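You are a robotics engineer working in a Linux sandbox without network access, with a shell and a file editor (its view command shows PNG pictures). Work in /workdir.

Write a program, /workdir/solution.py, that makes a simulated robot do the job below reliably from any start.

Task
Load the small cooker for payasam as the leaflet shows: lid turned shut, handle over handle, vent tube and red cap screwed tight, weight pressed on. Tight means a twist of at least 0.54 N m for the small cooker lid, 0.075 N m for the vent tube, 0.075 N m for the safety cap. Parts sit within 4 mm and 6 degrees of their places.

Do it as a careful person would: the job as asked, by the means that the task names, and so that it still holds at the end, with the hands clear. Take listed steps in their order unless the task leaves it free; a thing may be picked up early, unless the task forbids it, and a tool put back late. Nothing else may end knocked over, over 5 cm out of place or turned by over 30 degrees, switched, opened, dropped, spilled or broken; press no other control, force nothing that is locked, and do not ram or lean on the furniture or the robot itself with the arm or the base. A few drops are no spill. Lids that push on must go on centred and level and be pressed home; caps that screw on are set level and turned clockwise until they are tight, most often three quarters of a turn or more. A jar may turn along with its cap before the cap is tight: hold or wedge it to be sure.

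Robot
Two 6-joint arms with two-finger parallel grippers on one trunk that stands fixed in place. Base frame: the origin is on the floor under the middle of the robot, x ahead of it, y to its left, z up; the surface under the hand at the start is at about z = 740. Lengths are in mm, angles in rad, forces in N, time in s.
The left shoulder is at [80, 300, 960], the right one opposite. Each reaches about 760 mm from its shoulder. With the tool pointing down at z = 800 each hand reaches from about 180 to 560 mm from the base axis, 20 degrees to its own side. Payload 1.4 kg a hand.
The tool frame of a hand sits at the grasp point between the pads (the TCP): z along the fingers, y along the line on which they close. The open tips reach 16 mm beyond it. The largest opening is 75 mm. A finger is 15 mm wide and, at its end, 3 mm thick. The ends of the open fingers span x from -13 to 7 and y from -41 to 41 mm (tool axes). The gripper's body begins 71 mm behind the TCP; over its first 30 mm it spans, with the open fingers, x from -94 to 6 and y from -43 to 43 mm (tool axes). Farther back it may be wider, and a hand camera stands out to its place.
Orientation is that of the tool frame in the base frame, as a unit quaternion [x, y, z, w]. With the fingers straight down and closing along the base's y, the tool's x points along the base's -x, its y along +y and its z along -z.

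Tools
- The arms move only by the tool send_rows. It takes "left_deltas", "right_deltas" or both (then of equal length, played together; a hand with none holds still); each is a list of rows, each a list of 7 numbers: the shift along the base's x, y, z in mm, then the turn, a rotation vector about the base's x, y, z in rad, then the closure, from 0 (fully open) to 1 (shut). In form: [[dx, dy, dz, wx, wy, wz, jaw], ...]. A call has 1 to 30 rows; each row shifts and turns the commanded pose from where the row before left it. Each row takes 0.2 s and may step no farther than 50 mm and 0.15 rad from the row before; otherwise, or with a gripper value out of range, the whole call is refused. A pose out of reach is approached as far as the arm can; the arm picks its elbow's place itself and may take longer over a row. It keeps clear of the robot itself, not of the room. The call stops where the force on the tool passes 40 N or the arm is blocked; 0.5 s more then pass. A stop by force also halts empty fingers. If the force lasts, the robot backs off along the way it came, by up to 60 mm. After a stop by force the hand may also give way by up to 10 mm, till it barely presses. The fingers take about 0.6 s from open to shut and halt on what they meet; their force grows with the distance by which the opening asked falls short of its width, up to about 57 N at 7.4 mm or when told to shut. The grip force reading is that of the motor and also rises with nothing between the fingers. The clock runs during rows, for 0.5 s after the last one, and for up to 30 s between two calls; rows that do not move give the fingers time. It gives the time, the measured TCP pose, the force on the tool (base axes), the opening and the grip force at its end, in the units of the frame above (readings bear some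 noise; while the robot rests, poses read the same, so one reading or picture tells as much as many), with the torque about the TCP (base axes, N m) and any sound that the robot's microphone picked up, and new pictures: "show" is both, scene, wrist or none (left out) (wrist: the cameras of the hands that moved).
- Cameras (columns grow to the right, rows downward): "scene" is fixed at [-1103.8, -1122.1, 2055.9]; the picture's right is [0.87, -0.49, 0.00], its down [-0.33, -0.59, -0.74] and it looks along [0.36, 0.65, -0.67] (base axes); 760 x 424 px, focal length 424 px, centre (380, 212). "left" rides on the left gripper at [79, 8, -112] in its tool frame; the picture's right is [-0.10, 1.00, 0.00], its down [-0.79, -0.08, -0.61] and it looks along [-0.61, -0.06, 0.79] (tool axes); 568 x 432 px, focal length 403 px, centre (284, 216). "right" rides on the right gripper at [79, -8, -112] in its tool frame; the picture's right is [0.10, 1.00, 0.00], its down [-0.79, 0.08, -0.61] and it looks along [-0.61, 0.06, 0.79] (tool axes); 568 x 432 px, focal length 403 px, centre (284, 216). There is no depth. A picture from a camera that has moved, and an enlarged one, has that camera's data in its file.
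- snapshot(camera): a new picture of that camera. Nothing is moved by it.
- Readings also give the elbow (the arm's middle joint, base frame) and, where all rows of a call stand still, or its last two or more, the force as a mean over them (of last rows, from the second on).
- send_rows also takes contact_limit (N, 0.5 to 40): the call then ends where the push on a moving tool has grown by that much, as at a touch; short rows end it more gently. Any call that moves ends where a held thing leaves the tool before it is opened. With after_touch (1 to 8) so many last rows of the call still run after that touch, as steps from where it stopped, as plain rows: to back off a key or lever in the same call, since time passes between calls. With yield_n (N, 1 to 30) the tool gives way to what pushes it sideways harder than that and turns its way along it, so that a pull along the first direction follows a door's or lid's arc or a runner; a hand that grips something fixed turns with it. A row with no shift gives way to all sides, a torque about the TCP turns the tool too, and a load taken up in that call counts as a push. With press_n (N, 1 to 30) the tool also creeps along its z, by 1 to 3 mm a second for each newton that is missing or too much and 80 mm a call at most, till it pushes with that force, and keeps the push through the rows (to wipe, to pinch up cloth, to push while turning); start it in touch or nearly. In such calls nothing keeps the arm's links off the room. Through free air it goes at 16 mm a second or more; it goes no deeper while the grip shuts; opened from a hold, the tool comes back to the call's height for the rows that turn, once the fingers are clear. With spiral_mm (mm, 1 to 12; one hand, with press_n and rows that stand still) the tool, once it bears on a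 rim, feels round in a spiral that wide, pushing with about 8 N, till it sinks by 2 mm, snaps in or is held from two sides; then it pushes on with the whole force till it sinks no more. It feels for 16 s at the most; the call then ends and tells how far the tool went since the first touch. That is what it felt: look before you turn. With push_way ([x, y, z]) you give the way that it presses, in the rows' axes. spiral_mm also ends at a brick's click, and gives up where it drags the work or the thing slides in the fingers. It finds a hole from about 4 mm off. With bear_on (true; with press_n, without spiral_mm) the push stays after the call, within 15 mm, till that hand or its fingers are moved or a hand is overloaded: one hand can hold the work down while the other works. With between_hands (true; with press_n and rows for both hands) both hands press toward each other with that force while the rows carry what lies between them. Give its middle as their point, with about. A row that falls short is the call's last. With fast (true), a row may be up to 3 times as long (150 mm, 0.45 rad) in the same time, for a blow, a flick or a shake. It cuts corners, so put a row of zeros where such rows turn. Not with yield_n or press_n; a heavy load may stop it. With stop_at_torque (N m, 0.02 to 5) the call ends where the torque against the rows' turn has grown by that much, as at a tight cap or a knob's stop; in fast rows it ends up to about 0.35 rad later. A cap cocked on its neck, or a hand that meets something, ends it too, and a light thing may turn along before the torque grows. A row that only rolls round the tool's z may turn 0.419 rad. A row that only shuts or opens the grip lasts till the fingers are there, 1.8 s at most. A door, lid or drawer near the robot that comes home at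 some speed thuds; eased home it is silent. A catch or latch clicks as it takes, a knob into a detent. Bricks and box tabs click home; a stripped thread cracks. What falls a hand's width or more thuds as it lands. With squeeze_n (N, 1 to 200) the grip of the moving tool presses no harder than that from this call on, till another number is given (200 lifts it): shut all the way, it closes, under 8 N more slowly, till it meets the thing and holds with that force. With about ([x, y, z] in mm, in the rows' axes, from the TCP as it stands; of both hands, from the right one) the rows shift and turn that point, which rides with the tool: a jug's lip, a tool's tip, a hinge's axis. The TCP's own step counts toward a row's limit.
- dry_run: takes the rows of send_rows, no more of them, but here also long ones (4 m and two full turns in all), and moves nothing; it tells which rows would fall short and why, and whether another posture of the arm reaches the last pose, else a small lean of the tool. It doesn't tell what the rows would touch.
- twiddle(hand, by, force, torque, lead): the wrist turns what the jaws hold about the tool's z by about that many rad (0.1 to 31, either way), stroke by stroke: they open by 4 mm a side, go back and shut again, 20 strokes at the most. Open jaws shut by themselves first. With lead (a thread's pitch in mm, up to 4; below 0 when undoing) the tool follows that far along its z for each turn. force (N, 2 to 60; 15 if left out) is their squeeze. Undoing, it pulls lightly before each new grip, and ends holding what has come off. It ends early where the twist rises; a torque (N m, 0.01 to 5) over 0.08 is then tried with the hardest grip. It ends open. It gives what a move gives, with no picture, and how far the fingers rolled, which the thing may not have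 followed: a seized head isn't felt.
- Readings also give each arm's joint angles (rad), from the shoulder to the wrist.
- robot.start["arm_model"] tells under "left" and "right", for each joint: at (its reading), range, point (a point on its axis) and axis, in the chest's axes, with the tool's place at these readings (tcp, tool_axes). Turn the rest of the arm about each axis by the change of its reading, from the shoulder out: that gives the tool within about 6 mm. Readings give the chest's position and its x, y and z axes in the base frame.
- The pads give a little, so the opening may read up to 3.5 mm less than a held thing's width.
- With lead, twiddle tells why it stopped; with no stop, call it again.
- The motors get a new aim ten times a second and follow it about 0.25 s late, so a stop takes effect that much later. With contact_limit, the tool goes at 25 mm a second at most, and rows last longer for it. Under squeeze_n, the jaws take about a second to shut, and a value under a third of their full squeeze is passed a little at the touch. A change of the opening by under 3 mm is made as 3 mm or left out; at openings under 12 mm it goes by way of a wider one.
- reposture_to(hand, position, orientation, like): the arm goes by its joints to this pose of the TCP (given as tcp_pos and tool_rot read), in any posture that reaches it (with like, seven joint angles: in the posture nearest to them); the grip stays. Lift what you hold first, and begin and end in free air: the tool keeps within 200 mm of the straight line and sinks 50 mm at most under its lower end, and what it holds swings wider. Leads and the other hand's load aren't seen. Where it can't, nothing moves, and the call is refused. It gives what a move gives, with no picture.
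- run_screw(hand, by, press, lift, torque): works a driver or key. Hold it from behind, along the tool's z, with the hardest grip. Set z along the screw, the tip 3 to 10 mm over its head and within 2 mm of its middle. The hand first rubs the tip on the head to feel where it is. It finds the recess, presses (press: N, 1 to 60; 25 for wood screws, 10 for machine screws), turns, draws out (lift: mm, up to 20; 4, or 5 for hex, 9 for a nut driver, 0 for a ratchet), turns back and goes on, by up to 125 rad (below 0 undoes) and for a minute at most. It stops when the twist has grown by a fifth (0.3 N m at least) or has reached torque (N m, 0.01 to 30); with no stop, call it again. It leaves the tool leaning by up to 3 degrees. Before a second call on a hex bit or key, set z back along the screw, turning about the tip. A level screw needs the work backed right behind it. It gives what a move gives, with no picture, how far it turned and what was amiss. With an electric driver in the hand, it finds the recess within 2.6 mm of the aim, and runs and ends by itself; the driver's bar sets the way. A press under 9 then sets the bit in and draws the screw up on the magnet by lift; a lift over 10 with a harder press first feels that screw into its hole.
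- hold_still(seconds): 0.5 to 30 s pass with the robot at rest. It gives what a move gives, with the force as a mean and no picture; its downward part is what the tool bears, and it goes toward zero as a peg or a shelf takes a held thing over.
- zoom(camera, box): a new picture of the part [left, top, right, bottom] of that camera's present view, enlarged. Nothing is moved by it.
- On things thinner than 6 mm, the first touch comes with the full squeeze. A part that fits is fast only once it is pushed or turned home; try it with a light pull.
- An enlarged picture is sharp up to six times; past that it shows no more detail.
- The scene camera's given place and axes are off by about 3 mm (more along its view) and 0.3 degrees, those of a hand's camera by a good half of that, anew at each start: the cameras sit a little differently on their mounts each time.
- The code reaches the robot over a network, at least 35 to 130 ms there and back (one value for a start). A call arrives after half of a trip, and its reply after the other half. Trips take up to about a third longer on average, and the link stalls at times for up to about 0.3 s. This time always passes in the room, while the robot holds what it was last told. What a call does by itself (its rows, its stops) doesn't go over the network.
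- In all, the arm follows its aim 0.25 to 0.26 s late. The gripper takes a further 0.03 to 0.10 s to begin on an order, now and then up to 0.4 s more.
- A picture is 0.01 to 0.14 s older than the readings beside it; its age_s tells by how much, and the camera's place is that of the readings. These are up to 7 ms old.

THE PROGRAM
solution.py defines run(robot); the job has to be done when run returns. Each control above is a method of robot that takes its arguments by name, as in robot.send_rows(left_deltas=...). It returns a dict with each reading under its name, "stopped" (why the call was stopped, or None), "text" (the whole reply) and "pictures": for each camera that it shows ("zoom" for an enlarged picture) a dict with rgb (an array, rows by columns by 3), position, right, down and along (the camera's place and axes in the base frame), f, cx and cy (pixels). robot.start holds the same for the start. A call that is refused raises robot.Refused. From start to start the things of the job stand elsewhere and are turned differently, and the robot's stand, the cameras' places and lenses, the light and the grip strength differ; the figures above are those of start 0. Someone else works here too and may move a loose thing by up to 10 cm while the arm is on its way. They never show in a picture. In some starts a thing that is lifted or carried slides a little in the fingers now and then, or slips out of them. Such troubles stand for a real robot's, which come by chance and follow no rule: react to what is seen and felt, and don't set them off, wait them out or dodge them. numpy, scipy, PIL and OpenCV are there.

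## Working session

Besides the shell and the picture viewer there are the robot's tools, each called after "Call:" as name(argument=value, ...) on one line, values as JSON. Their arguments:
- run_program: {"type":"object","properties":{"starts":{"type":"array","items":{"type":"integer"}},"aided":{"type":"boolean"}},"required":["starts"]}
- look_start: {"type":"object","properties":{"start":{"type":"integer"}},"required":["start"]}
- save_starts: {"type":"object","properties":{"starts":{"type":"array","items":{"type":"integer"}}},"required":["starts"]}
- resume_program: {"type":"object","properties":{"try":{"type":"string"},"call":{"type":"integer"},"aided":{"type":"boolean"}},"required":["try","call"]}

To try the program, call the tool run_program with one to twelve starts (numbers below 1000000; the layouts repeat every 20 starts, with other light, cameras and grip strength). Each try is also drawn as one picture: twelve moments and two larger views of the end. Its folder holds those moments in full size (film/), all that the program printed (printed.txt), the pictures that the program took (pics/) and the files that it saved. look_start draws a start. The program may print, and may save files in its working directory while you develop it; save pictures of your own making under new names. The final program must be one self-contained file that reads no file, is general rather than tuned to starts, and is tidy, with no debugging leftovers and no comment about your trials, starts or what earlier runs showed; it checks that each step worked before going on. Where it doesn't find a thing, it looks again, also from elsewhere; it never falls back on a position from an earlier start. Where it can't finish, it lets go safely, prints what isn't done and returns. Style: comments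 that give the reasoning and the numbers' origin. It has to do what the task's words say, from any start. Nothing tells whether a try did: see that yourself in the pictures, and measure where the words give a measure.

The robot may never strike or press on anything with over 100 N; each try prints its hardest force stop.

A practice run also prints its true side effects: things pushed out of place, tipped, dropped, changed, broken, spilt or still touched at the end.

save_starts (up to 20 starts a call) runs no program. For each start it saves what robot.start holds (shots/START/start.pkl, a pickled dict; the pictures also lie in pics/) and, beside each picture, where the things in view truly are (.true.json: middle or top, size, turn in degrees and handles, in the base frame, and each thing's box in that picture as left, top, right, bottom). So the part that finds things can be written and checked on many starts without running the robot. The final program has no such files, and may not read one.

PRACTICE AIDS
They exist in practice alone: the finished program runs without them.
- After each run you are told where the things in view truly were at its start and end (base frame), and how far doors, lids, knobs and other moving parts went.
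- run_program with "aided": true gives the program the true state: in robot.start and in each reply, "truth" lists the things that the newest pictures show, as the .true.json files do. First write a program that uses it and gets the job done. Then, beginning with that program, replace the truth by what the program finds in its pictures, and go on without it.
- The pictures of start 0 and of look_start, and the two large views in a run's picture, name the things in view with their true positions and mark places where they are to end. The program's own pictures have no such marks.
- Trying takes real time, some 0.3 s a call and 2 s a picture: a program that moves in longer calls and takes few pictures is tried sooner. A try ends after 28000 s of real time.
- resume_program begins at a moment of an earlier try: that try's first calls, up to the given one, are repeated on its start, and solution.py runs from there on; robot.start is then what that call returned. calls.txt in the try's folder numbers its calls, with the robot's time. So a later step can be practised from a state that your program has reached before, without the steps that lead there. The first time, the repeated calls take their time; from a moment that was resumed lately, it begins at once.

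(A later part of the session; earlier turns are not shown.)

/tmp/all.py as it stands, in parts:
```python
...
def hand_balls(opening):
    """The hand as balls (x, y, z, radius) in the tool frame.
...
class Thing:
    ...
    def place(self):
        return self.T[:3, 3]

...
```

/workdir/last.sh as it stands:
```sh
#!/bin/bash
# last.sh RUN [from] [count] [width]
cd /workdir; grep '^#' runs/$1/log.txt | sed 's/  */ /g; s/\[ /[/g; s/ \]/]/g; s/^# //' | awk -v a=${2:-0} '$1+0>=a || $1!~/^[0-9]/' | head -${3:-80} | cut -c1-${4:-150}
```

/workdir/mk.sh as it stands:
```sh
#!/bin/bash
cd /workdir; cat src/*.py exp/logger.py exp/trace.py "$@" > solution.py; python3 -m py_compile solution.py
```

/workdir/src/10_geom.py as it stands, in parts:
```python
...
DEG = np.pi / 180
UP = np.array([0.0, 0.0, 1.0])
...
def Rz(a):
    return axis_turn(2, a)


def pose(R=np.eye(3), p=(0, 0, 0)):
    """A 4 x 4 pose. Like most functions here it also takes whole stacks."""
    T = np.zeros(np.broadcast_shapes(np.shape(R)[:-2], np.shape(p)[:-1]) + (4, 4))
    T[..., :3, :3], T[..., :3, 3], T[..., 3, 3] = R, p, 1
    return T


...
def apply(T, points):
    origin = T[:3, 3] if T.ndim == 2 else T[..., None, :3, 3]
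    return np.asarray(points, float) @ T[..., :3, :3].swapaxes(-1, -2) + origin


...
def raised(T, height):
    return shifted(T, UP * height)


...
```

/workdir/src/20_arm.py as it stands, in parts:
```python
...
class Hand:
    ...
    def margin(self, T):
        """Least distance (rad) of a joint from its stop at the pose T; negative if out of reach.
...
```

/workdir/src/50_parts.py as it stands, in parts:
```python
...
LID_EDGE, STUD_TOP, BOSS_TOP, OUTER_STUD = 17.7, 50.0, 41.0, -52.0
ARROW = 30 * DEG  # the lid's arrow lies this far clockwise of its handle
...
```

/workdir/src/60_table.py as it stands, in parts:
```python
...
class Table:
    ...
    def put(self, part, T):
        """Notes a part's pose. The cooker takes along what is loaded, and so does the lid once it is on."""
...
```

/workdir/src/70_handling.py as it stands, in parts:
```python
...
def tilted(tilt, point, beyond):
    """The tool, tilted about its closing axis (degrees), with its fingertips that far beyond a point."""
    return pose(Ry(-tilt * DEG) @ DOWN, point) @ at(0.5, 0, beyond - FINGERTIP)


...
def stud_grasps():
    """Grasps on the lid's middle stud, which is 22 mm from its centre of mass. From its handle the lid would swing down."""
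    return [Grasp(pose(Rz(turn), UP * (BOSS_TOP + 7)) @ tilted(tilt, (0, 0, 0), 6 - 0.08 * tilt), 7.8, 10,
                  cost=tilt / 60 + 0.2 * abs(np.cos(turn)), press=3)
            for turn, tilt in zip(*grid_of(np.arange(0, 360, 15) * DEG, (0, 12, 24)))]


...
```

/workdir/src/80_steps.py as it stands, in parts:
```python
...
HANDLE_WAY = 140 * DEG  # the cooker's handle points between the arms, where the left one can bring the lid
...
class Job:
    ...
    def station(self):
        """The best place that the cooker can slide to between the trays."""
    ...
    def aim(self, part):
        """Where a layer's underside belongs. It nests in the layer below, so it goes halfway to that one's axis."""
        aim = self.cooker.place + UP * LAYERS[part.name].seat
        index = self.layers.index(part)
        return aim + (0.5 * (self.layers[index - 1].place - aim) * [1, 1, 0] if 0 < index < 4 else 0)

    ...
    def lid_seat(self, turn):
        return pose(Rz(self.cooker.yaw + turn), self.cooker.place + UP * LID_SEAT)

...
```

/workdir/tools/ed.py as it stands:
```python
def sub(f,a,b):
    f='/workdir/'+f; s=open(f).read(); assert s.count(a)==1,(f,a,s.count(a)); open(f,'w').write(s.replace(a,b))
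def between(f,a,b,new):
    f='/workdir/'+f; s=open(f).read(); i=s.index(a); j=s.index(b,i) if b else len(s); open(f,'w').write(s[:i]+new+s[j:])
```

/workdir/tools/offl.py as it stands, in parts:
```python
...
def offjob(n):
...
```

```bash
cd /workdir && sed -n 268,292p src/80_steps.py; cat tools/plans.py; cat exp/m3.py; cat exp/land.py; cat exp/state.py | cut -c1-300 | head -30
```

```text
    def put_lid_on(self):
        """Sets the lid on level with its arrow over the cooker's handle, where its lugs pass the cooker's.

        In the hand it fills the camera's view, so the cooker is measured before the lid is fetched.
        """
        table, handler, lid = self.table, self.handler, self.lid
        if lid not in table.loaded:
            self.load(table.gasket)  # a lid that has failed may have pushed it
            table.locate(lid)
        plan = handler.plan(lid, stud_grasps(), lambda hand, grasp: (self.lid_seat(ARROW)[None], 0.0), 40)
        if plan is None:
            return self.put_lid_aside()
        if lid not in table.loaded:
            table.park(self.rig.other(plan.hand))
            handler.peek(plan.hand, raised(plan.place, 40))
        handler.fetch(plan)
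        goal = self.lid_seat(ARROW) @ plan.G
        handler.carry(plan.hand, raised(goal, 30))
        plan.hand.settle(raised(goal, 30), 1.0, 2)
        handler.set_down(raised(goal, -1.5), 15)
        lid.T = self.lid_seat(ARROW)
        handler.rise(plan.hand)

    def put_lid_aside(self):
        self.handler.bring_closer(self.lid, stud_grasps(), HANDLE_WAY + ARROW)
import sys; sys.path.insert(0,'/workdir/tools')
from offl import *
class Stop(Exception): pass
def check(n):
    J=offjob(n); t=J.table; H=J.handler; out=[]
    if any(p.T is None for p in t.parts): out.append('missing:'+','.join(p.name for p in t.parts if p.T is None))
    t.put(J.cooker,pose(Rz(HANDLE_WAY),J.station())); out.append(str(J.cooker.place[:2].round()))
    plans=[]; P=Handler.plan
    def plan(*a,**k):
        p=P(H,*a,**k); plans.append(p); return p
    H.plan=plan
    def stop(*a,**k): raise Stop
    H.fetch=stop; H.peek=stop; t.park=stop; t.locate=lambda p:None; J.draw_near=lambda:None; J.load=lambda p:None
    def do(f,*a):
        plans.clear()
        try: f(*a)
        except Stop: pass
        except Trouble as e: out.append('TROUBLE'); return None
        p=plans[-1]; out.append('-'*(len(plans)-1)+f'{p.hand.side[0]}{p.good:.1f}'); return p
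    def move(f,part,*a):
        for k in range(3):
            p=do(f,*a)
            if p is None or len(plans)==1: return
            part.T=p.place@inv(p.grasp.G)
    for part in J.layers:
        move(J.put_in,part,part); part.T=pose(p=J.aim(part)); 
        if n<0: out.append('('); do(J.nudge,part); out.append(')')
        t.loaded.append(part)
    out.append('| lid'); move(J.put_lid_on,J.lid); J.lid.T=J.lid_seat(ARROW); t.loaded.append(J.lid); do(J.swing_lid); J.lid.T=J.lid_seat(6*DEG); do(J.tighten_lid); J.lid.T=J.lid_seat(0)
    for part in(J.vent,J.cap,J.weight):
        out.append('| '+part.name[0]+str([max(len(J.sweep(h,part,g))*5 for h in J.rig.hands) for g in top_grasps(part,(0,10,20))]))
        if part.T is None: continue
        for k in range(3):
            if part.T[2,2]>0.9: break
            p=do(H.stand_up,part,POSTS[part.name].waist)
            if p is None: break
            part.T=p.place@inv(p.grasp.G)
            if part.T[2,2]>0.9: part.T=pose(p=[*part.place[:2],t.floor(part.place)])
        if part.T[2,2]>0.9:
            for k in range(2):
                p=do(J.slip_on,part)
                if p is None or len(plans)==1: break
                part.T=p.place@inv(p.grasp.G)
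        part.T=pose(p=J.seat(part)); t.loaded.append(part); t.put(J.cooker,J.cooker.T@pose(Rz(-0.4)))
    print(n,' '.join(out),flush=True)
for n in map(int,sys.argv[1:]): check(n)

wrapf(Hand,'sink',lambda r,h,d:say(' sink',d,round(r,1),h.force))
wrapf(Job,'see_lid',lambda r,s:say('see_lid',r,f'apart{wrap(s.lid.yaw-s.cooker.yaw)/DEG:.1f}',tell('lid'),tell('cooker')))
wrapf(Job,'tighten_lid',lambda r,s:say('tighten',r))
wrapf(Job,'twist',lambda r,s,h,p,a:say('twist',p.name,round(a/DEG),'M',r,tell(p.name)))
wrapf(Job,'on_post',lambda r,s,p,v:say('on_post',p.name,r,tell(p.name),tell('cooker')))
@traced
def run(R):
    J=begin(R)
    steps=[(p.name,J.load,p) for p in J.layers]+[('lid',J.close_lid),('vent tube',J.screw_on,J.vent),('red cap',J.screw_on,J.cap),('weight',J.press_on,J.weight)]
    for name,*step in steps:
        if name in [p.name for p in J.table.loaded] or name in globals().get('SKIP',()): continue
        if not attempt(J,*step): print('GAVE UP',name); return
        checkpoint(name)
        if name==globals().get('UNTIL'): break
    J.table.park(*J.rig.hands)
wrapf(Job,'see_handles',lambda r,s,h:say('see_handles',f'lid{s.lid.yaw/DEG:.1f} apart{s.apart/DEG:.1f}',tell('lid'),tell('cooker')))
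_rel=Handler.release
def _release(s,T):
    p=s.held.part; h=s.held.hand
    if p.name in LAYERS:
        h.look(); t=DEV['R'].truth[TN[p.name]]; H=h.tool@inv(s.held.G); c=DEV['J'].cooker.place
        DEV['rel']=(p.name,unit(H[:3,2]*[1,1,0]),angle_between(H[:3,2],UP)/DEG,t['tilt'],H[:3,3]-c,np.array(t['centre'])-H[:3,2]*t['size'][2]/2-tplace('cooker'),h.width,h.force[2])
    _rel(s,T)
Handler.release=_release
def landed(r,s,part,*a):
    if r and DEV.get('rel') and DEV['rel'][0]==part.name:
        n,d,te,tt,est,tru,w,f=DEV.pop('rel'); B=np.array([d,np.cross(UP,d),UP]); fin=tplace(n)-tplace('cooker')
        say('LAND',n,f'tilt{te:.0f}/{tt} w{w} f{f} est{(B@est).round(1)} true{(B@tru).round(1)} final{(B@fin).round(1)} t{DEV["R"].truth[TN[n]]["tilt"]} seen{(B@(part.place-s.cooker.place)).round(1)}')
wrapf(Job,'inspect',landed)
STATE=b'\x80\x04\x95\x8d\x0c\x00\x00\x00\x00\x00\x00}\x94(\x8c\x03cal\x94]\x94((\x8c\x16numpy._core.multiarray\x94\x8c\x0c_reconstruct\x94\x93\x94\x8c\x05numpy\x94\x8c\x07ndarray\x94\x93\x94K\x00\x85\x94C\x01b\x94\x87\x94R\x94(K\x01K\x06\x85\x94h\x06\x8c\x05dtype\x94\x93\x94\x8c\x02f8\x94\x89\x88\x8
```

```bash
cd /workdir && cat src/60_table.py
```

```text
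# ---------------------------------------------------------------- what is on the table

# Tool places (mm), headings and tilts (degrees) from which a hand sees its half of the table.
# They use every wrist joint over a wide range, which the calibration needs.
OUTLOOKS = {"left": [(300, 300, 1000, 0, 0), (240, 460, 1040, -90, 30), (280, 380, 1000, -45, -15), (400, 160, 1000, -75, -15),
                     (260, 170, 1000, 80, 20), (240, 220, 1000, 30, -15), (480, 340, 1000, 30, -15), (240, 420, 1000, -30, -15)],
            "right": [(300, -330, 1000, 0, 0), (260, -300, 1000, 75, 10), (240, -420, 1000, 30, -15), (360, -540, 1000, -75, -15),
                      (280, -340, 1000, -60, -15), (240, -200, 1000, -90, 30), (240, -220, 1000, -30, -15), (480, -260, 1000, -15, -15)]}
PARKED = {"left": pose(DOWN, (270, 400, 1010)), "right": pose(DOWN, (270, -430, 1010))}
# The rims are given 2 mm more than they measure, for what the trays' places may be off.
TRAY_SOLIDS = [Box((-150, 150), (-210, 210), (0, 4)),
               *(Box((x - 5, x + 5), (-210, 210), (0, 12)) for x in (-147, 147)),
               *(Box((-150, 150), (y - 5, y + 5), (0, 12)) for y in (-207, 207))]


class Table:
    """What the robot knows of the things before it, and how it looks at them and moves among them."""

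    def __init__(self, rig):
        self.rig = rig
        self.parts = make_parts()
        self.cooker, self.cover, self.gasket, self.lid = self.parts[0], *self.parts[4:7]
        self.loaded = []       # the parts that are in or on the cooker
        self.carried = None    # the part that is in a hand
        self.trays, self.furniture, self.top, self.leaflet = [], [], None, None
        self.latest, self.shunned = [], []  # the camera's place at the last look, and at looks that were in vain

    def things(self, *without):
        return [thing for thing in (*self.furniture, self.leaflet, *self.parts)
                if thing is not None and thing.T is not None and thing not in without]

    def off_trays(self, places):
        """Signed distance of places from the nearer tray."""
        return np.min([outside_tray(places, tray) for tray in self.trays], 0)

    def floor(self, places):
        return np.where(self.off_trays(places) < 0, TRAY_FLOOR, TABLE)

    def put(self, part, T):
        """Notes a part's pose. The cooker takes along what is loaded, and so does the lid once it is on."""
        group = [self.cooker, *self.loaded]
        if part.T is not None and part in group and part in (self.cooker, self.lid):
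            change = T @ inv(part.T)
            for member in group:
                member.T = change @ member.T
        part.T = T

    def unload(self, part):
        self.loaded = [other for other in self.loaded if other is not part]

    # ------------------------------------------------------------ moving

    def go(self, hand, goal, without=(), load=None, upright=None):
        path = []
        for leg in route(hand, goal, self.things(*without), load, upright):
            path += [*leg, leg[-1]]  # a row at rest keeps the lagging arm from cutting the corner
        why = hand.follow(path)
        if why:
            raise Trouble(f"the {hand.side} hand was stopped on its way ({why})")

    def park(self, *hands):
        for hand in hands:
            if norm(gap(hand.tool, PARKED[hand.side])[0]) > 30:
                self.go(hand, PARKED[hand.side])

    def viewpoint(self, hand, target, reach, things):
        """The tool pose that shows target from most nearly above and reach away, and how good it is."""
        azimuth, tilt = grid_of(bearing(target - SHOULDER[hand.side]) + np.arange(-105, 106, 15) * DEG, np.arange(-45, 31, 7.5) * DEG)
        R = Rz(azimuth) @ Ry(tilt) @ DOWN
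        sight = hand.mount[:3, :3] @ unit([0, -0.23, 1])  # the middle of what the gripper leaves free
        T = pose(R, target - R @ (hand.mount[:3, 3] + reach * sight))
        good = (merit(hand, T[:, None], things, 15, 30, opening=FULL_OPENING)
                - 1.2 * angle_between(R @ sight, -UP) - 0.1 * np.abs(hand.joints_for(T)[:, 5]))
        good -= sum(0.6 * np.exp(-(norm(target - R @ sight * reach - eye) / 50) ** 2) for eye in self.shunned)
        return T[good.argmax()], good.max()

    def look_at(self, target, reach, hands=None):
        """A view of target by the hand that gets the best one, or None if it is out of sight for both."""
        options = [(*self.viewpoint(hand, target, reach + more, self.things()), hand)
                   for more in (0, 50) for hand in hands or self.rig.hands]
        T, good, hand = max(options[:len(options) // 2], key=lambda option: option[1])
        if good == -np.inf:
            T, good, hand = max(options, key=lambda option: option[1])
        if good == -np.inf:
            return None
        self.park(self.rig.other(hand))
        hand.open_to(FULL_OPENING)
        self.go(hand, T)
        self.latest = [apply(T, hand.mount[:3, 3])]
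        return hand.look()

    def shun(self):
        """Has later looks taken from elsewhere than the last one, where the light may be kinder."""
        self.shunned, self.latest = self.shunned + self.latest, []

    # ------------------------------------------------------------ looking

    def overview(self):
        """Views from all outlooks. They lie above everything within reach."""
        self.park(*self.rig.hands)
        views = []
        for hand in self.rig.hands:
            hand.open_to(FULL_OPENING)
            for *place, azimuth, tilt in OUTLOOKS[hand.side]:
                hand.follow(by_joints(hand, hand.tool, pose(Rz(azimuth * DEG) @ Ry(tilt * DEG) @ DOWN, place)))
                views.append(hand.look())
            hand.follow(by_joints(hand, hand.tool, PARKED[hand.side]))
        return views

    def survey(self):
        """Calibrates both arms and finds what is on the table."""
        views = self.overview()
        trays = []
        for hand in self.rig.hands:
            own = [view for view in views if view.hand is hand]
            hand.mount = camera_mount(hand.side)
            calibrate_mount(hand, own[:4])
            for view in own:
                view.update()
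            trays.append(rough_tray(own, hand.side))
        self.trays, miss = calibrate(self.rig, views, trays)
        if miss > 2.0:
            raise Trouble("the trays' outlines don't fit the pictures")
        self.furniture = [Thing("tray", TRAY_SOLIDS, pose(Rz(yaw), (x, y, TABLE))) for x, y, yaw in self.trays]
        for part in self.parts:
            if not part.small:
                self.spot_large(part, views)
        self.top, self.leaflet = table_and_leaflet(views, [part for part in self.parts if part.T is not None], self.trays)
        self.spot_small(views)
        for part in self.parts:
            if part.T is None:
                self.locate(part)

    def spot_large(self, part, views, dropped=False):
        """Seeks a large part all over the views. Tells whether it was found.

        One that has been dropped may lean on another part, or on the cooker's rim.
        """
        on_cooker = part is self.lid and part in self.loaded
        hidden = hidden_by([] if on_cooker or part is self.cooker or self.cooker.T is None else [self.cooker.body])
        found = find_large(part, views, part.place[2] if on_cooker else TABLE if part is self.cooker else TRAY_FLOOR, False, hidden)
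        if found:
            height = part.place[2] if on_cooker else self.floor(found.place)
            self.put(part, pose(Rz(bearing(found.T[:3, 0])), [*found.place[:2], height]))
        elif dropped and part is not self.cooker and not on_cooker:
            found = next(filter(None, (find_large(part, views, TRAY_FLOOR + height, True, hidden) for height in (12, 32, COOKER_RIM))), None)
            part.T = found.T if found else part.T
        return found is not None

    def spot_small(self, views):
        """Takes a close look at each speck in the views until no small part is missing."""
        for red in (False, True):
            for place in specks(red, views, [part for part in self.parts if part.T is not None], self.top, self.leaflet):
                missing = [part for part in self.parts if part.small and part.T is None and (part.face == "red") == red]
                if missing and all(norm((part.middle - place)[:2]) > 25 for part in self.parts if part.T is not None):
                    self.identify(missing, place)

    def look_round(self):
        """Finds all loose parts anew, since any of them may have been moved."""
        views = self.overview()
        for part in self.parts[1:]:
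            if part.small and part not in self.loaded:
                part.T = None
            elif part not in self.loaded:
                self.spot_large(part, views)
        self.spot_small(views)

    def identify(self, candidates, place):
        """Looks closely at a place and notes which of the small parts is there, if any."""
        view = self.look_at(place, 190)
        if view is None:
            return False
        view = view.hand.zoom(place, 42)
        fits = {part: find_small(part, view, place, self.floor(place)) for part in candidates}
        part = max(fits, key=lambda part: fits[part].support if fits[part] else 0)
        if fits[part]:
            part.T = resting(part, fits[part].T, view.eye, self.floor(fits[part].place))
        else:
            self.shun()
        return fits[part] is not None

    def outermost(self, part):
        """Once the lid is on, the cooker is told by it."""
        return self.lid if part is self.cooker and self.lid in self.loaded else part

    def screens(self, part):
        """The things that may hide some of a large part. The pot may hide its own handle."""
        pot = self.cooker.body if part is self.cooker else self.cooker
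        tall = [self.carried, *self.parts[7:]] if part is self.lid else [pot, *(thing for thing in (self.gasket, self.lid) if thing in self.loaded), self.carried]
        return [thing for thing in tall if thing not in (part, None) and thing.T is not None]

    def covered_shape(self, eye):
        """What shows of the cooker and in it when the gasket hides its rim."""
        seats = {part: apply(inv(self.cooker.T), part.place) for part in (self.cover, self.gasket) if part in self.loaded}
        return np.concatenate([lugs_shape(eye), *(part.shape(eye - seat) + [seat, np.zeros(3)] for part, seat in seats.items())])

    def fit_level(self, part, view, spread, aslant):
        """The best fit of a large part that stands level. In a view that is aslant a handle is too vague to go by."""
        hidden, turns, fits = hidden_by(self.screens(part)), part.handled and not aslant, []
        for shape in [part.shape, self.covered_shape] if part is self.cooker and self.cover in self.loaded else [part.shape]:
            shape = shape if turns else without_handle(shape)
            found = fit_part(part, view, part.T, (spread, spread, 3), (0, 0, 3 * turns), part.middle, hidden, shape)
            fits.append(found)
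            if turns:  # its circles fit at any turn, so the turn is sought on its own
                T, _ = best_of(shape(apply(inv(found.T), view.eye)), found.T @ pose(Rz(np.arange(-45, 46) * DEG)), [view], 1.0)
                if norm(gap(T, found.T)[1]) > 1.5 * DEG:
                    fits.append(fit(shape, [view], T, (1.5, 1.5, 2), (0, 0, 1), None, hidden))
        return max(fits, key=lambda found: found.support)

    def measure(self, part, view, spread=6.0, aslant=False):
        """Corrects the pose of a part that rests near where it is thought to be. Tells whether it is there."""
        part = self.outermost(part)
        if part.small:
            lying = part.T[2, 2] < 0.9
            view = view.hand.zoom(part.middle, 22 + 1.5 * spread)
            found = fit_part(part, view, part.T, (spread, spread, 2), (2 * lying, 2 * lying, 6 * lying), part.middle)
        else:
            found = self.fit_level(part, view, spread, aslant)
            if part is not self.cooker and part not in self.loaded:
                # What has been dropped may rest askew on a tray's rim.
                askew = fit_part(part, view, part.T, (spread, spread, 5), (5, 5, 3 * part.handled), part.middle,
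                                 hidden_by(self.screens(part)))
                if borne_out(askew) and (askew.support > found.support + 0.15 or part.T[2, 2] < np.cos(2 * DEG)):
                    part.T = askew.T
                    return True
        if not borne_out(found):
            return False
        # The part's height is known from what it rests on, so what the fit finds amiss there is the arm's own error.
        error = apply(found.T @ inv(part.T), part.middle)[2] - part.middle[2]
        if found.support > 0.6:
            view.hand.correct_height(0.7 * error)
            view.update()
        self.put(part, raised(found.T, -error))
        return True

    def look_over(self, part, hands=None):
        """A view that takes in a whole large part, handle and all."""
        return self.look_at(apply(part.T, [35 * part.handled, 0, part.circles[0][1]]), 150 + 1.5 * part.radius, hands)

    def locate(self, part):
        """Finds a part anew: first round the place where it was, then anywhere on the table. Gives a view of a large one."""
        if part.small:
            last, part.T = None if part.T is None else part.middle, None
            if last is not None and not self.identify([part], last):
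                self.spot_small(list(filter(None, [self.look_at(last, 280)])))
            if part.T is None:
                self.spot_small(self.overview())
            if part.T is not None:
                return None
        else:
            part = self.outermost(part)
            for near in (True, True, False, False):
                view = part.T is not None and self.look_over(part)
                if view and self.measure(part, view):
                    return view
                self.shun()
                if not (near and view and self.spot_large(part, [view], True)) and not self.spot_large(part, self.overview(), True):
                    break
        raise Trouble(f"the {part.name} is nowhere to be seen")
```

```bash
cd /workdir && cat tools/offl.py && cat src/45_space.py | sed -n 1,188p
```

```text
import sys; sys.path.insert(0,'/workdir/tools')
from dev import *
exec(open('/workdir/exp/truths.py').read(),globals())
TN={'cooker':'small cooker','grid':'cooker grid','dal pan':'dal pan','jaggery pan':'jaggery pan','pan cover':'pan cover','gasket':'rubber gasket','lid':'small cooker lid','vent tube':'vent tube','red cap':'safety cap','weight':'whistle weight'}
def tpose(t):
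    c=np.array(t['centre'],float); y=t['yaw']*DEG
    if t['tilt']>45: return pose(Rz(y)@Ry(np.pi/2),c)@at(0,0,-t['size'][2]/2)
    return pose(Rz(y),c-{'small cooker':42.7,'small cooker lid':48}.get(t['name'],0)*heading(y)-UP*t['size'][2]/2)
def offjob(n):
    st=pickle.load(open(f'/workdir/shots/{n}/start.pkl','rb')); J=Job(FakeRobot(st)); t=J.table
    d={x['name']:x for x in LAYOUTS[n]}
    for p in t.parts:
        if TN[p.name] in d: p.T=tpose(d[TN[p.name]])
    tr=sorted([x for x in LAYOUTS[n] if x['name']=='green tray'],key=lambda x:-x['centre'][1])
    t.trays=np.array([[*x['centre'][:2],x['yaw']*DEG+np.pi/2] for x in tr])
    t.furniture=[Thing("tray", TRAY_SOLIDS, pose(Rz(yaw), (x, y, TABLE))) for x, y, yaw in t.trays]
    x0=t.trays[1][0]-185; t.top=np.array([[x0,t.trays[1][1]-250],[x0+700,t.trays[1][1]-250],[x0+700,t.trays[0][1]+250],[x0,t.trays[0][1]+250]])
    if 'cooker leaflet' in d:
        l=d['cooker leaflet']; t.leaflet=Thing('leaflet',[Box((0,60),(-210,210),(0,328))],pose(Rz(l['yaw']*DEG+np.pi/2),[*l['centre'][:2],740])@at(-96)@pose(Ry(36*DEG)))
    return J


# ---------------------------------------------------------------- the room that things and hands take

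class Ring:
    """A solid of revolution about z between two radii and two heights."""

    def __init__(self, inner, outer, bottom, top, x=0.0):
        self.inner, self.outer, self.bottom, self.top = inner or -outer, outer, bottom, top
        self.foot = np.array([x, 0.0, 0.0])

    def beyond(self, p):
        radius = norm((p - self.foot)[..., :2])
        return np.stack([np.maximum(self.inner - radius, radius - self.outer),
                         np.maximum(self.bottom - p[..., 2], p[..., 2] - self.top)], -1)

    def corners(self):
        return np.concatenate([ring(self.outer, z, 20)[:, 0] + self.foot for z in (self.bottom, self.top)])


class Box:
    def __init__(self, xs, ys, zs):
        self.low, self.high = np.array([xs, ys, zs], float).T

    def beyond(self, p):
        return np.maximum(self.low - p, p - self.high)

    def corners(self):
        return np.stack(grid_of(*(np.linspace(a, b, int((b - a) / 25) + 2) for a, b in zip(self.low, self.high))), 1)


def distance(solids, T, points):
    """Signed distance of points from solids that stand at the pose T."""
    local = apply(inv(T), points)
    return np.min([norm(np.maximum(d, 0)) + np.minimum(d.max(-1), 0) for d in (s.beyond(local) for s in solids)], 0)


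def hand_balls(opening):
    """The hand as balls (x, y, z, radius) in the tool frame.

    A finger is a wedge from its tip to the gripper's body; its faces are sampled without a radius.
    The rest follows the task's figures and the other hand's pictures.
    """
    balls = []
    for z, back, front in [(16.4, -3, 5), (13, -8, 6.5)] + [(z, z - 22, 6.5) for z in range(9, -72, -8)]:
        for x in np.linspace(back, front, int((front - back) / 14) + 2):
            for y in opening / 2 + np.array([0, max(3, 4.7 - 0.3 * z)]):
                balls += [(x, y, z, 0), (x, -y, z, 0)]
    for x, y, z in zip(*grid_of(np.linspace(-91, 3, 7), np.linspace(-40, 40, 6), (-74, -86, -98))):
        if x in (-91, 3) or abs(y) == 40 or z == -74:
            balls.append((x, y, z, 3))
    return np.array(balls + [(-44, 0, -130, 45), (82, 0, -120, 28), (45, 0, -130, 18), (10, 0, -130, 18)])


class Thing:
    """A part with the room it takes. Its frame has the origin in the middle of its underside."""

    def __init__(self, name, solids, T=None):
        self.name, self.solids, self.T = name, solids, T
        self.corners = np.concatenate([solid.corners() for solid in solids])

    @property
    def place(self):
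        return self.T[:3, 3]

    @property
    def yaw(self):
        return bearing(self.T[:3, 0])


ROOMY = 30.0  # more clearance than this is not worth telling apart
# The table, and the robot's own platform, trunk and shoulders as dry_run outlines them.
FIXTURES = [Thing("table", [Box((0, 1200), (-1200, 1200), (640, TABLE))], at()),
            Thing("robot", [Box((-100, 165), (-478, 478), (700, 873)), Box((-100, 80), (-100, 100), (700, 1600))], at()),
            *(Thing("shoulder", [Ring(0, 52, -110, 50)], pose(p=point)) for point in SHOULDER.values())]


def arm_balls(hand, q):
    elbow, pitch, wrist = links(hand.side, q)
    return np.stack([wrist] + [pitch + (elbow - pitch) * share for share in (0, 0.25, 0.5, 0.75, 1)], -2)


def clearance(hand, poses, things, opening=None, load=None):
    """For each tool pose the least distance of arm, hand and load from the things.

    load holds the points of a carried thing in the tool frame.
    """
    balls = hand_balls(hand.width if opening is None else opening)
    if load is not None:
        balls = np.vstack([balls, np.pad(load, ((0, 0), (0, 1)))])
    flat = poses.reshape(-1, 4, 4)
    points = np.concatenate([apply(flat, balls[:, :3]), arm_balls(hand, hand.joints_for(flat))], 1)
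    radii = np.concatenate([balls[:, 3], np.full(6, 45.0)])
    least = np.full(len(flat), ROOMY)
    low, high = (points - radii[:, None]).min(1) - ROOMY, (points + radii[:, None]).max(1) + ROOMY
    for thing in things + FIXTURES:
        corners = apply(thing.T, thing.corners)
        near = ((low < corners.max(0)) & (high > corners.min(0))).all(1)
        if near.any():
            least[near] = np.minimum(least[near], (distance(thing.solids, thing.T, points[near]) - radii).min(1))
    return least.reshape(poses.shape[:-2])


def arm_things(hand):
    """An arm where it is now, as obstacles for the other."""
    places = np.vstack([arm_balls(hand, hand.joints), apply(hand.tool, [[-5, 0, -25], [-44, 0, -90], [70, 0, -120]])])
    return [Thing("arm", [Ring(0, 55, -55, 55)], pose(hand.tool[:3, :3], place)) for place in places]


def hidden_by(things):
    """A test of which points of a shape lie behind the things."""
    def hidden(view, points):
        sight, blocked = unit(view.eye - points), np.zeros(len(points), bool)
        for thing in things:
            # Each line of sight is tried over the stretch where it is at the thing's height.
            heights = apply(thing.T, thing.corners)[:, 2]
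            low, high = (np.maximum((z - points[:, 2]) / np.maximum(sight[:, 2], 0.1), 4) for z in (heights.min(), heights.max()))
            ray = points + sight * np.linspace(low, high, 60)[..., None]
            blocked |= distance(thing.solids, thing.T, ray).min(0) < 0.5
        return blocked
    return hidden


def merit(hand, ways, things, need, ample=10.0, **grip):
    """How good each of the ways (a stack of pose sequences) is: 1 for ample room and reach, -inf if it fails."""
    margin = hand.margin(ways).min(-1)
    room = np.full(margin.shape, -np.inf)
    reached = margin > 0.04
    if reached.any():
        room[reached] = clearance(hand, ways[reached], things, **grip).min(-1)
    good = 0.4 * np.minimum(margin / 0.25, 1) + 0.6 * np.minimum((room - need) / (ample - need), 1)
    return np.where(room >= need, good, -np.inf)


def by_joints(hand, A, B):
    a, b = hand.joints_for(A), hand.joints_for(B)
    n = int(np.abs(b - a).max() / 0.07) + 1
    return hand.tool_at(a + (b - a) * np.arange(1, n + 1)[:, None] / n)


def lifted(hand, T, z):
    """T raised to the height z and drawn in toward the shoulder as far as the reach demands."""
    inward = unit((SHOULDER[hand.side] - T[:3, 3]) * [1, 1, 0])
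    options = shifted(raised(T, max(0, z - T[2, 3])), inward * np.arange(0, 300, 15)[:, None])
    reached = hand.margin(options) > 0.06
    return options[reached.argmax()] if reached.any() else T


def route(hand, goal, things, load=None, upright=None):
    """Legs of a free way from the present pose to goal.

    upright is a direction in the tool frame that has to keep pointing up. Long ways lead over the
    cooker's height where they can, since things may have been moved since they were seen.
    """
    start, things = hand.tool, things + arm_things(hand.rig.other(hand))
    at_ends = clearance(hand, np.array([start, goal]), things, load=load).min() - 1

    def fits(leg, need):
        return (hand.margin(leg).min() > 0.01 and clearance(hand, leg, things, load=load).min() >= need
                and (upright is None or angle_between(leg[:, :3, :3] @ upright, UP).max() < 25 * DEG))

    def aside(T):
        """T stepped aside to where there is most room to rise, as from under the cooker's flange."""
        options = shifted(T, 35 * heading(np.arange(8) * np.pi / 4))
        room = np.min([clearance(hand, raised(options, height), things, load=load) for height in range(0, 121, 30)], 0)
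        return options[np.where(hand.margin(options) > 0.04, room, -np.inf).argmax()]

    def detours():
        if norm(gap(start, goal)[0]) < 130:
            yield []
        for z in (915, 960, 1010):
            up, over = lifted(hand, start, z), lifted(hand, goal, z)
            yield from ([up, over], [raised(start, 25), up, over, raised(goal, 25)], [up], [over])
        yield []
        for out, back in (aside(start), goal), (start, aside(goal)), (aside(start), aside(goal)):
            yield from ([out, lifted(hand, out, z), lifted(hand, back, z), back] for z in (915, 960, 1010))
        yield from ([lifted(hand, start, z), pose(DOWN, HOME[hand.side]), lifted(hand, goal, z)] for z in (915, 1010, 0))

    for need in min(22.0, at_ends), min(4.0, at_ends):
        for stops in detours():
            legs = []
            for A, B in zip([start] + stops, stops + [goal]):
                legs.append(next((leg for leg in (line(A, B, 25.0, 0.08), by_joints(hand, A, B)) if fits(leg, need)), None))
                if legs[-1] is None:
                    break
            else:
                return legs
    raise Trouble(f"no free way for the {hand.side} hand")
```

```bash
cd /workdir && cat > /tmp/u.py <<'E'
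UNTIL='lid'
E
./mk.sh exp/state.py exp/land.py /tmp/u.py exp/m3.py; tail -5 exp/state.py | cut -c1-200; ls runs | tail
```

```text
STATE=b'\x80\x04\x95\x8d\x0c\x00\x00\x00\x00\x00\x00}\x94(\x8c\x03cal\x94]\x94((\x8c\x16numpy._core.multiarray\x94\x8c\x0c_reconstruct\x94\x93\x94\x8c\x05numpy\x94\x8c\x07ndarray\x94\x93\x94K\x00\x85\
040_start2
041_start2
042_start16
043_start34
043_start36
043_start41
043_start44
043_start47
043_start48
044_start47
```

Call:
resume_program(try="043_start47", call=286, aided=true)

```text
start 47: the program ran to its end; ended at 815 s after 85 calls; force stops 0; side effects: none; picture: runs/045_start47/film.png
truly, at the start (base frame, mm): small cooker middle [497.0, -124.0, 801.0], turned -174.0 degrees; cooker grid middle [574.0, 73.0, 753.0], turned 85.0 degrees; dal pan middle [410.0, -315.0, 762.0], turned 90.0 degrees; jaggery pan middle [560.0, -315.0, 762.0], turned 90.0 degrees; pan cover middle [414.0, 87.0, 757.0], turned 85.0 degrees; rubber gasket middle [544.0, -556.0, 749.0], turned -3.0 degrees; small cooker lid middle [511.0, 276.0, 769.0], turned -95.0 degrees; vent tube middle [607.0, -403.0, 754.0], turned -72.0 degrees; safety cap middle [515.0, -439.0, 751.0], turned 170.0 degrees; whistle weight middle [392.0, -513.0, 756.0], turned -59.0 degrees; green tray middle [485.0, -455.0, 746.0], turned -90.0 degrees; green tray middle [506.0, 220.0, 746.0], turned -95.0 degrees
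truly, at the end (base frame, mm): small cooker middle [338.0, -53.0, 801.0], turned 140.0 degrees; small cooker lid middle [333.0, -50.0, 877.0], turned 140.0 degrees; vent tube middle [609.0, -402.0, 754.0], turned 17.0 degrees; safety cap middle [515.0, -439.0, 751.0], turned 170.0 degrees; whistle weight middle [394.0, -512.0, 757.0], turned 31.0 degrees; green tray middle [485.0, -455.0, 746.0], turned -90.0 degrees; green tray middle [506.0, 220.0, 746.0], turned -95.0 degrees
```

```bash
cd /workdir && cat > /tmp/l1.py <<'E'
import sys; sys.path.insert(0,'/workdir/tools')
from offl import *
for n in (1,4,6):
    J=offjob(n); t=J.table; H=J.handler
    t.put(J.cooker,pose(Rz(HANDLE_WAY),J.station()))
    for part in J.layers: part.T=pose(p=J.aim(part)); t.loaded.append(part)
    print(n,'cooker',J.cooker.place.round(),'lid',J.lid.place.round(),round(J.lid.yaw/DEG),'trays',t.trays.round(2))
    for tilt in (0,12,24,32,40):
        for hand in J.rig.hands:
            turns=np.arange(0,360,15)
            Gs=np.array([pose(Rz(a*DEG), UP * (BOSS_TOP + 7)) @ tilted(tilt, (0, 0, 0), 6 - 0.08 * tilt) for a in turns])
            def ok(T,rise):
                P=T@Gs
                m=np.min([hand.margin(raised(P,h)) for h in (0,rise)],0)
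                return turns[m>0.04].tolist()
            a,b=ok(J.lid.T,45),ok(J.lid_seat(ARROW),40)
            print('  ',tilt,hand.side,'pick',(a[0],a[-1],len(a)) if a else None,'seat',b)
E
python3 /tmp/l1.py
```

```text
1 cooker [ 413. -150.  740.] lid [521. 260. 744.] -94 trays [[ 513.    156.     -0.07]
 [ 513.   -505.      0.03]]
   0 left pick (0, 345, 16) seat []
   0 right pick None seat [105, 120, 135, 150, 165, 180, 195, 210, 225, 240, 255, 270, 285, 300, 315, 330]
   12 left pick (0, 345, 15) seat []
   12 right pick None seat [105, 120, 135, 150, 165, 180, 195, 210, 225, 240, 255, 270, 285, 300, 315]
   24 left pick (0, 345, 15) seat []
   24 right pick None seat [120, 135, 150, 165, 180, 195, 210, 225, 240, 255, 270, 285, 300, 315]
   32 left pick (0, 345, 14) seat [120, 135, 150]
   32 right pick None seat [120, 135, 150, 165, 180, 195, 210, 225, 240, 255, 270, 285, 300]
   40 left pick (0, 180, 13) seat [105, 120, 135, 150, 165, 180]
   40 right pick None seat [135, 150, 165, 180, 195, 210, 225, 240, 255, 270, 285, 300]
4 cooker [ 381. -132.  740.] lid [462. 276. 744.] -88 trays [[ 466.    171.      0.03]
 [ 485.   -505.      0.  ]]
   0 left pick (0, 345, 16) seat []
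   0 right pick None seat [105, 120, 135, 150, 165, 180, 195, 210, 225, 240, 255, 270, 285, 300, 315, 330]
   12 left pick (0, 345, 16) seat []
   12 right pick None seat [105, 120, 135, 150, 165, 180, 195, 210, 225, 240, 255, 270, 285, 300, 315, 330]
   24 left pick (0, 345, 14) seat [135, 150]
   24 right pick None seat [120, 135, 150, 165, 180, 195, 210, 225, 240, 255, 270, 285, 300, 315]
   32 left pick (0, 345, 14) seat [90, 105, 120, 135, 150, 165, 180]
   32 right pick None seat [120, 135, 150, 165, 180, 195, 210, 225, 240, 255, 270, 285, 300, 315]
   40 left pick (0, 180, 13) seat [90, 105, 120, 135, 150, 165, 180, 195]
   40 right pick None seat [135, 150, 165, 180, 195, 210, 225, 240, 255, 270, 285, 300]
6 cooker [ 338. -159.  740.] lid [436. 249. 744.] -89 trays [[ 439.    144.      0.02]
 [ 435.   -505.      0.  ]]
   0 left pick (0, 345, 16) seat []
   0 right pick None seat [105, 120, 135, 150, 165, 180, 195, 210, 225, 240, 255, 270, 285, 300, 315, 330]
   12 left pick (0, 345, 16) seat []
   12 right pick None seat [105, 120, 135, 150, 165, 180, 195, 210, 225, 240, 255, 270, 285, 300, 315, 330]
   24 left pick (0, 345, 14) seat [120, 135]
   24 right pick None seat [120, 135, 150, 165, 180, 195, 210, 225, 240, 255, 270, 285, 300, 315]
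   32 left pick (0, 345, 14) seat [90, 105, 120, 135, 150, 165, 180]
   32 right pick None seat [120, 135, 150, 165, 180, 195, 210, 225, 240, 255, 270, 285, 300, 315]
   40 left pick (0, 345, 13) seat [75, 90, 105, 120, 135, 150, 165, 180]
   40 right pick None seat [135, 150, 165, 180, 195, 210, 225, 240, 255, 270, 285, 300]
```

```bash
cd /workdir && ./last.sh 045_start47 0 60 220
```

```text
5 fit see_lid lid r s0.37 n70 d[3.61 -4.67 -18.05] tilt9.2 err[-137.47 -407.93 89.95]
5 see_lid False apart126.1 TRUE[143.96 403.83 4.] y-95 t0 TRUE[371.23 -80.01 740.] y139 t0
8 fit fit_level cooker r s0.46 n54 d[1.13 -6.29 -7.44] tilt0.0 err[4. -5.72 -7.44]
8 fit fit_level covered_shape r s0.72 n160 d[-0.05 -0.82 0.07] tilt0.0 
8 fit inspect gasket r s0.88 n197 d[-0.29 -1.11 -0.31] tilt0.7 err[2.76 0.62 0.19]
8 inspect gasket True [-0.29 -1.11 115.69] TRUE[-0.23 -1.99 115.5] y143 t0
13 fit fit_level lid l s0.63 n141 d[3.22 0.86 0.44] tilt0.0 err[2.37 0.06 0.44]
13 fit measure lid l s0.72 n163 d[3.39 0.87 0.06] tilt1.2 err[2.53 0.08 0.06]
13 plan lid left 1.99 pick[512. 323. 803.] z[0.4 0.07 -0.91] place[374. -75. 911.] z[0.04 -0.41 -0.91] w7.8
16 fit fit_level body l s0.61 n55 d[-0.16 -0.06 0.46] tilt0.0 
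16 fit fit_level body l s0.64 n267 d[0.09 -0.23 -0.73] tilt0.0 
19 fit fit_level lid l s0.71 n108 d[-1.2 -0.32 0.36] tilt0.0 err[1.17 -0.26 0.36]
19 fit measure lid l s0.65 n100 d[-0.49 -0.36 0.32] tilt0.4 err[1.87 -0.3 0.32]
23 fit fit_level lid l s0.71 n108 d[0.85 1.8 0.97] tilt0.0 err[2.03 1.54 0.97]
23 fit measure lid l s0.75 n113 d[0.72 1.83 0.86] tilt0.3 err[1.89 1.57 0.86]
26 lower 0.3 [-1.8 -0.3 -0.5]
27 sink 3 1.4 [-0.2 0.2 5.2]
28 grip 6.6 [-3.6 0.8 4.]
30 fit regard lid l s0.72 n100 d[-1.28 -0.31 0.68] tilt0.7 err[1.06 1.19 1.19]
37 lower 2.4 [-0.6 1.2 2.3]
45 fit see_lid lid r s0.67 n131 d[-0.27 0.77 -0.76] tilt0.8 err[2.6 0.61 -0.76]
45 see_lid True apart29.9 TRUE[0.04 0.68 112.] y170 t0 TRUE[371.23 -81.01 740.] y139 t0
45 plan lid left 3.00 pick[236. -55. 876.] z[0. 0. -1.] place[257. -1. 876.] z[0. 0. -1.] w30.0
50 fit fit_level lid l s0.57 n64 d[-1.15 1.16 2.33] tilt0.0 err[1.45 1.77 2.33]
50 fit see_handles <lambda> l s0.53 n29 d[0.19 0.04 0.03] tilt0.0 
50 see_handles lid170.5 apart31.8 TRUE[0.04 0.68 112.] y170 t0 TRUE[371.23 -81.01 740.] y139 t0
55 lower 0.3 [1.3 -2.2 0.4]
61 fit fit_level lid l s0.64 n73 d[2.92 3.59 1.41] tilt0.0 err[4.07 4.02 1.41]
61 fit see_handles <lambda> l s0.32 n18 d[-0.07 0.12 -0.71] tilt0.0 
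61 see_handles lid150.9 apart9.0 TRUE[0.85 -0.34 112.] y150 t0 TRUE[370.72 -78.66 740.] y136 t0
66 fit see_lid lid r s0.57 n119 d[-1.19 -3.43 0.06] tilt0.6 err[2.89 0.6 0.06]
66 see_lid True apart8.6 TRUE[0.85 -0.34 112.] y150 t0 TRUE[370.72 -78.66 740.] y136 t0
66 plan handles right -1.07 pick[282. -16. 843.] z[0. 0. -1.] place[281. -17. 843.] z[-0.12 -0.17 -0.98] w30
69 fit fit_level lid r s0.50 n64 d[2.9 -0.86 4.15] tilt0.0 err[5.79 -0.26 4.15]
69 fit see_handles <lambda> r s0.77 n36 d[-0.15 -0.04 -0.53] tilt0.0 
69 see_handles lid150.1 apart13.6 TRUE[0.85 -0.34 112.] y150 t0 TRUE[370.72 -78.66 740.] y136 t0
73 lower 0.6 [0.6 1. 1.4]
74 grip 31.2 [0.7 1.6 1.]
78 grip 38.2 [1. 1.1 2.]
83 fit fit_level lid r s0.51 n66 d[-2.14 -1.62 3.89] tilt0.0 err[5.44 -0.03 3.89]
83 fit see_handles <lambda> r s0.07 n2 d[0.26 0.38 -0.27] tilt0.0 
83 see_handles lid140.6 apart-0.0 TRUE[-0.94 -0.41 112.] y140 t0 TRUE[370.71 -80.45 740.] y140 t0
83 tighten True
83 CHECKPOINT lid
```

```bash
cd /workdir && cat > /tmp/l2.py <<'E'
import sys; sys.path.insert(0,'/workdir/tools')
from offl import *
for tilt in (0,12,24,34,40):
    G=pose(p=UP*7) @ tilted(tilt, (0, 0, 0), 6 - 0.08 * tilt)
    b=hand_balls(7.8)[:,:3]; p=apply(G,b); p=p[p[:,2]<14]; p=p[np.abs(p[:,1]-p[:,1].max())<9]
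    print(tilt, sorted(set(map(tuple,p[:,[0,2]].round(1).tolist()))))
E
python3 /tmp/l2.py; grep -n "BOSS_TOP\|lid" src/50_parts.py
```

```text
0 [(-7.0, 4.4), (-7.0, 8.4), (-5.5, 1.0), (0.2, 4.4), (2.5, 1.0), (2.8, 8.4), (7.5, 4.4), (12.5, 8.4)]
12 [(-7.3, 7.9), (-6.5, 3.9), (-4.3, 0.9), (0.6, 5.4), (2.2, 9.9), (3.5, 2.6), (7.7, 7.0), (11.7, 11.9)]
24 [(-7.7, 7.2), (-6.1, 3.5), (-3.4, 1.0), (0.5, 6.5), (1.2, 11.2), (3.9, 4.3), (7.1, 9.4)]
34 [(-12.6, 13.1), (-8.1, 6.5), (-5.9, 3.2), (-2.7, 1.2), (-0.0, 12.0), (0.1, 7.2), (3.9, 5.7), (6.2, 11.3)]
40 [(-13.5, 12.2), (-8.3, 6.0), (-5.7, 3.0), (-2.4, 1.3), (-0.9, 12.3), (-0.2, 7.6), (3.7, 6.5), (5.4, 12.3)]
7:LID_EDGE, STUD_TOP, BOSS_TOP, OUTER_STUD = 17.7, 50.0, 41.0, -52.0
8:ARROW = 30 * DEG  # the lid's arrow lies this far clockwise of its handle
42:def lid_shape(eye):
45:                           *(ring(10.4, BOSS_TOP, 2.0, (x, 0)) for x in (0, OUTER_STUD))])
63:    """The shape of a solid turned part: the outline of its profile (radius, z) and the circles at its creases."""
101:    def __init__(self, name, solids, shape, circles=(), face=None, lies=(90,), slim=None):
102:        super().__init__(name, solids)
104:        self.height, self.radius = self.corners[:, 2].max(), solids[0].outer
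114:        return Thing(self.name, [solid for solid in self.solids if isinstance(solid, Ring)], self.T)
123:        return [Ring(0, 10, 0, BOSS_TOP, x), Ring(0, 4, 0, STUD_TOP, x)]
145:        Part("lid", [Ring(0, 93, 0, 18), Ring(0, 75, 0, 28), Ring(0, 45, 0, 36), *stud(0), *stud(OUTER_STUD),
146:                     Box((93, 190), (-15, 15), (3, 17))], lid_shape, [(93, LID_EDGE)], "plain"),
```

```bash
cd /workdir && python3 - <<'E'
import sys; sys.path.insert(0,'tools')
from ed import *
sub('src/70_handling.py','tilted(tilt, (0, 0, 0), 6 - 0.08 * tilt), 7.8, 10,','tilted(tilt, (0.05 * tilt, 0, 0), 6 - 0.08 * tilt), 7.8, 10,')
sub('src/70_handling.py','np.arange(0, 360, 15) * DEG, (0, 12, 24)))]','np.arange(0, 360, 15) * DEG, (0, 12, 24, 35)))]')
E
time python3 tools/plans.py 1 4 6 14
```

```text
1 [ 413. -150.] r1.1 r2.4 r2.2 r3.0 r1.5 | lid l1.6 r3.0 r-0.8 | v[235, 235, 215] r-0.1 r2.3 | r[235, 235, 210] r2.2 | w[235, 235, 205] r2.1 r2.5
4 [ 381. -132.] r1.6 r2.4 r2.2 r3.0 r1.5 | lid l1.8 r3.0 r-0.8 | v[245, 235, 215] r0.4 r2.4 | r[245, 235, 215] r2.3 | w[245, 235, 210] r2.6 r2.6
6 [ 338. -159.] r1.9 r2.4 r2.2 r3.0 r1.5 | lid l1.8 r3.0 r-0.7 | v[245, 235, 215] r1.0 r2.4 | r[245, 235, 215] r2.3 | w[245, 235, 215] r0.9 r2.7
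14 missing:vent tube [432.  -3.] l1.9 r2.4 r2.2 l2.9 r1.5 | lid l2.0 l3.0 l-1.3 | v[0, 0, 160] | r[0, 0, 140] r0.8 | w[0, 0, 140] r1.9 r2.3
real	0m20.434s
user	0m20.109s
sys	0m0.470s
```

```bash
cd /workdir && ./mk.sh exp/land.py exp/m3.py && echo ok
```

```text
ok
```

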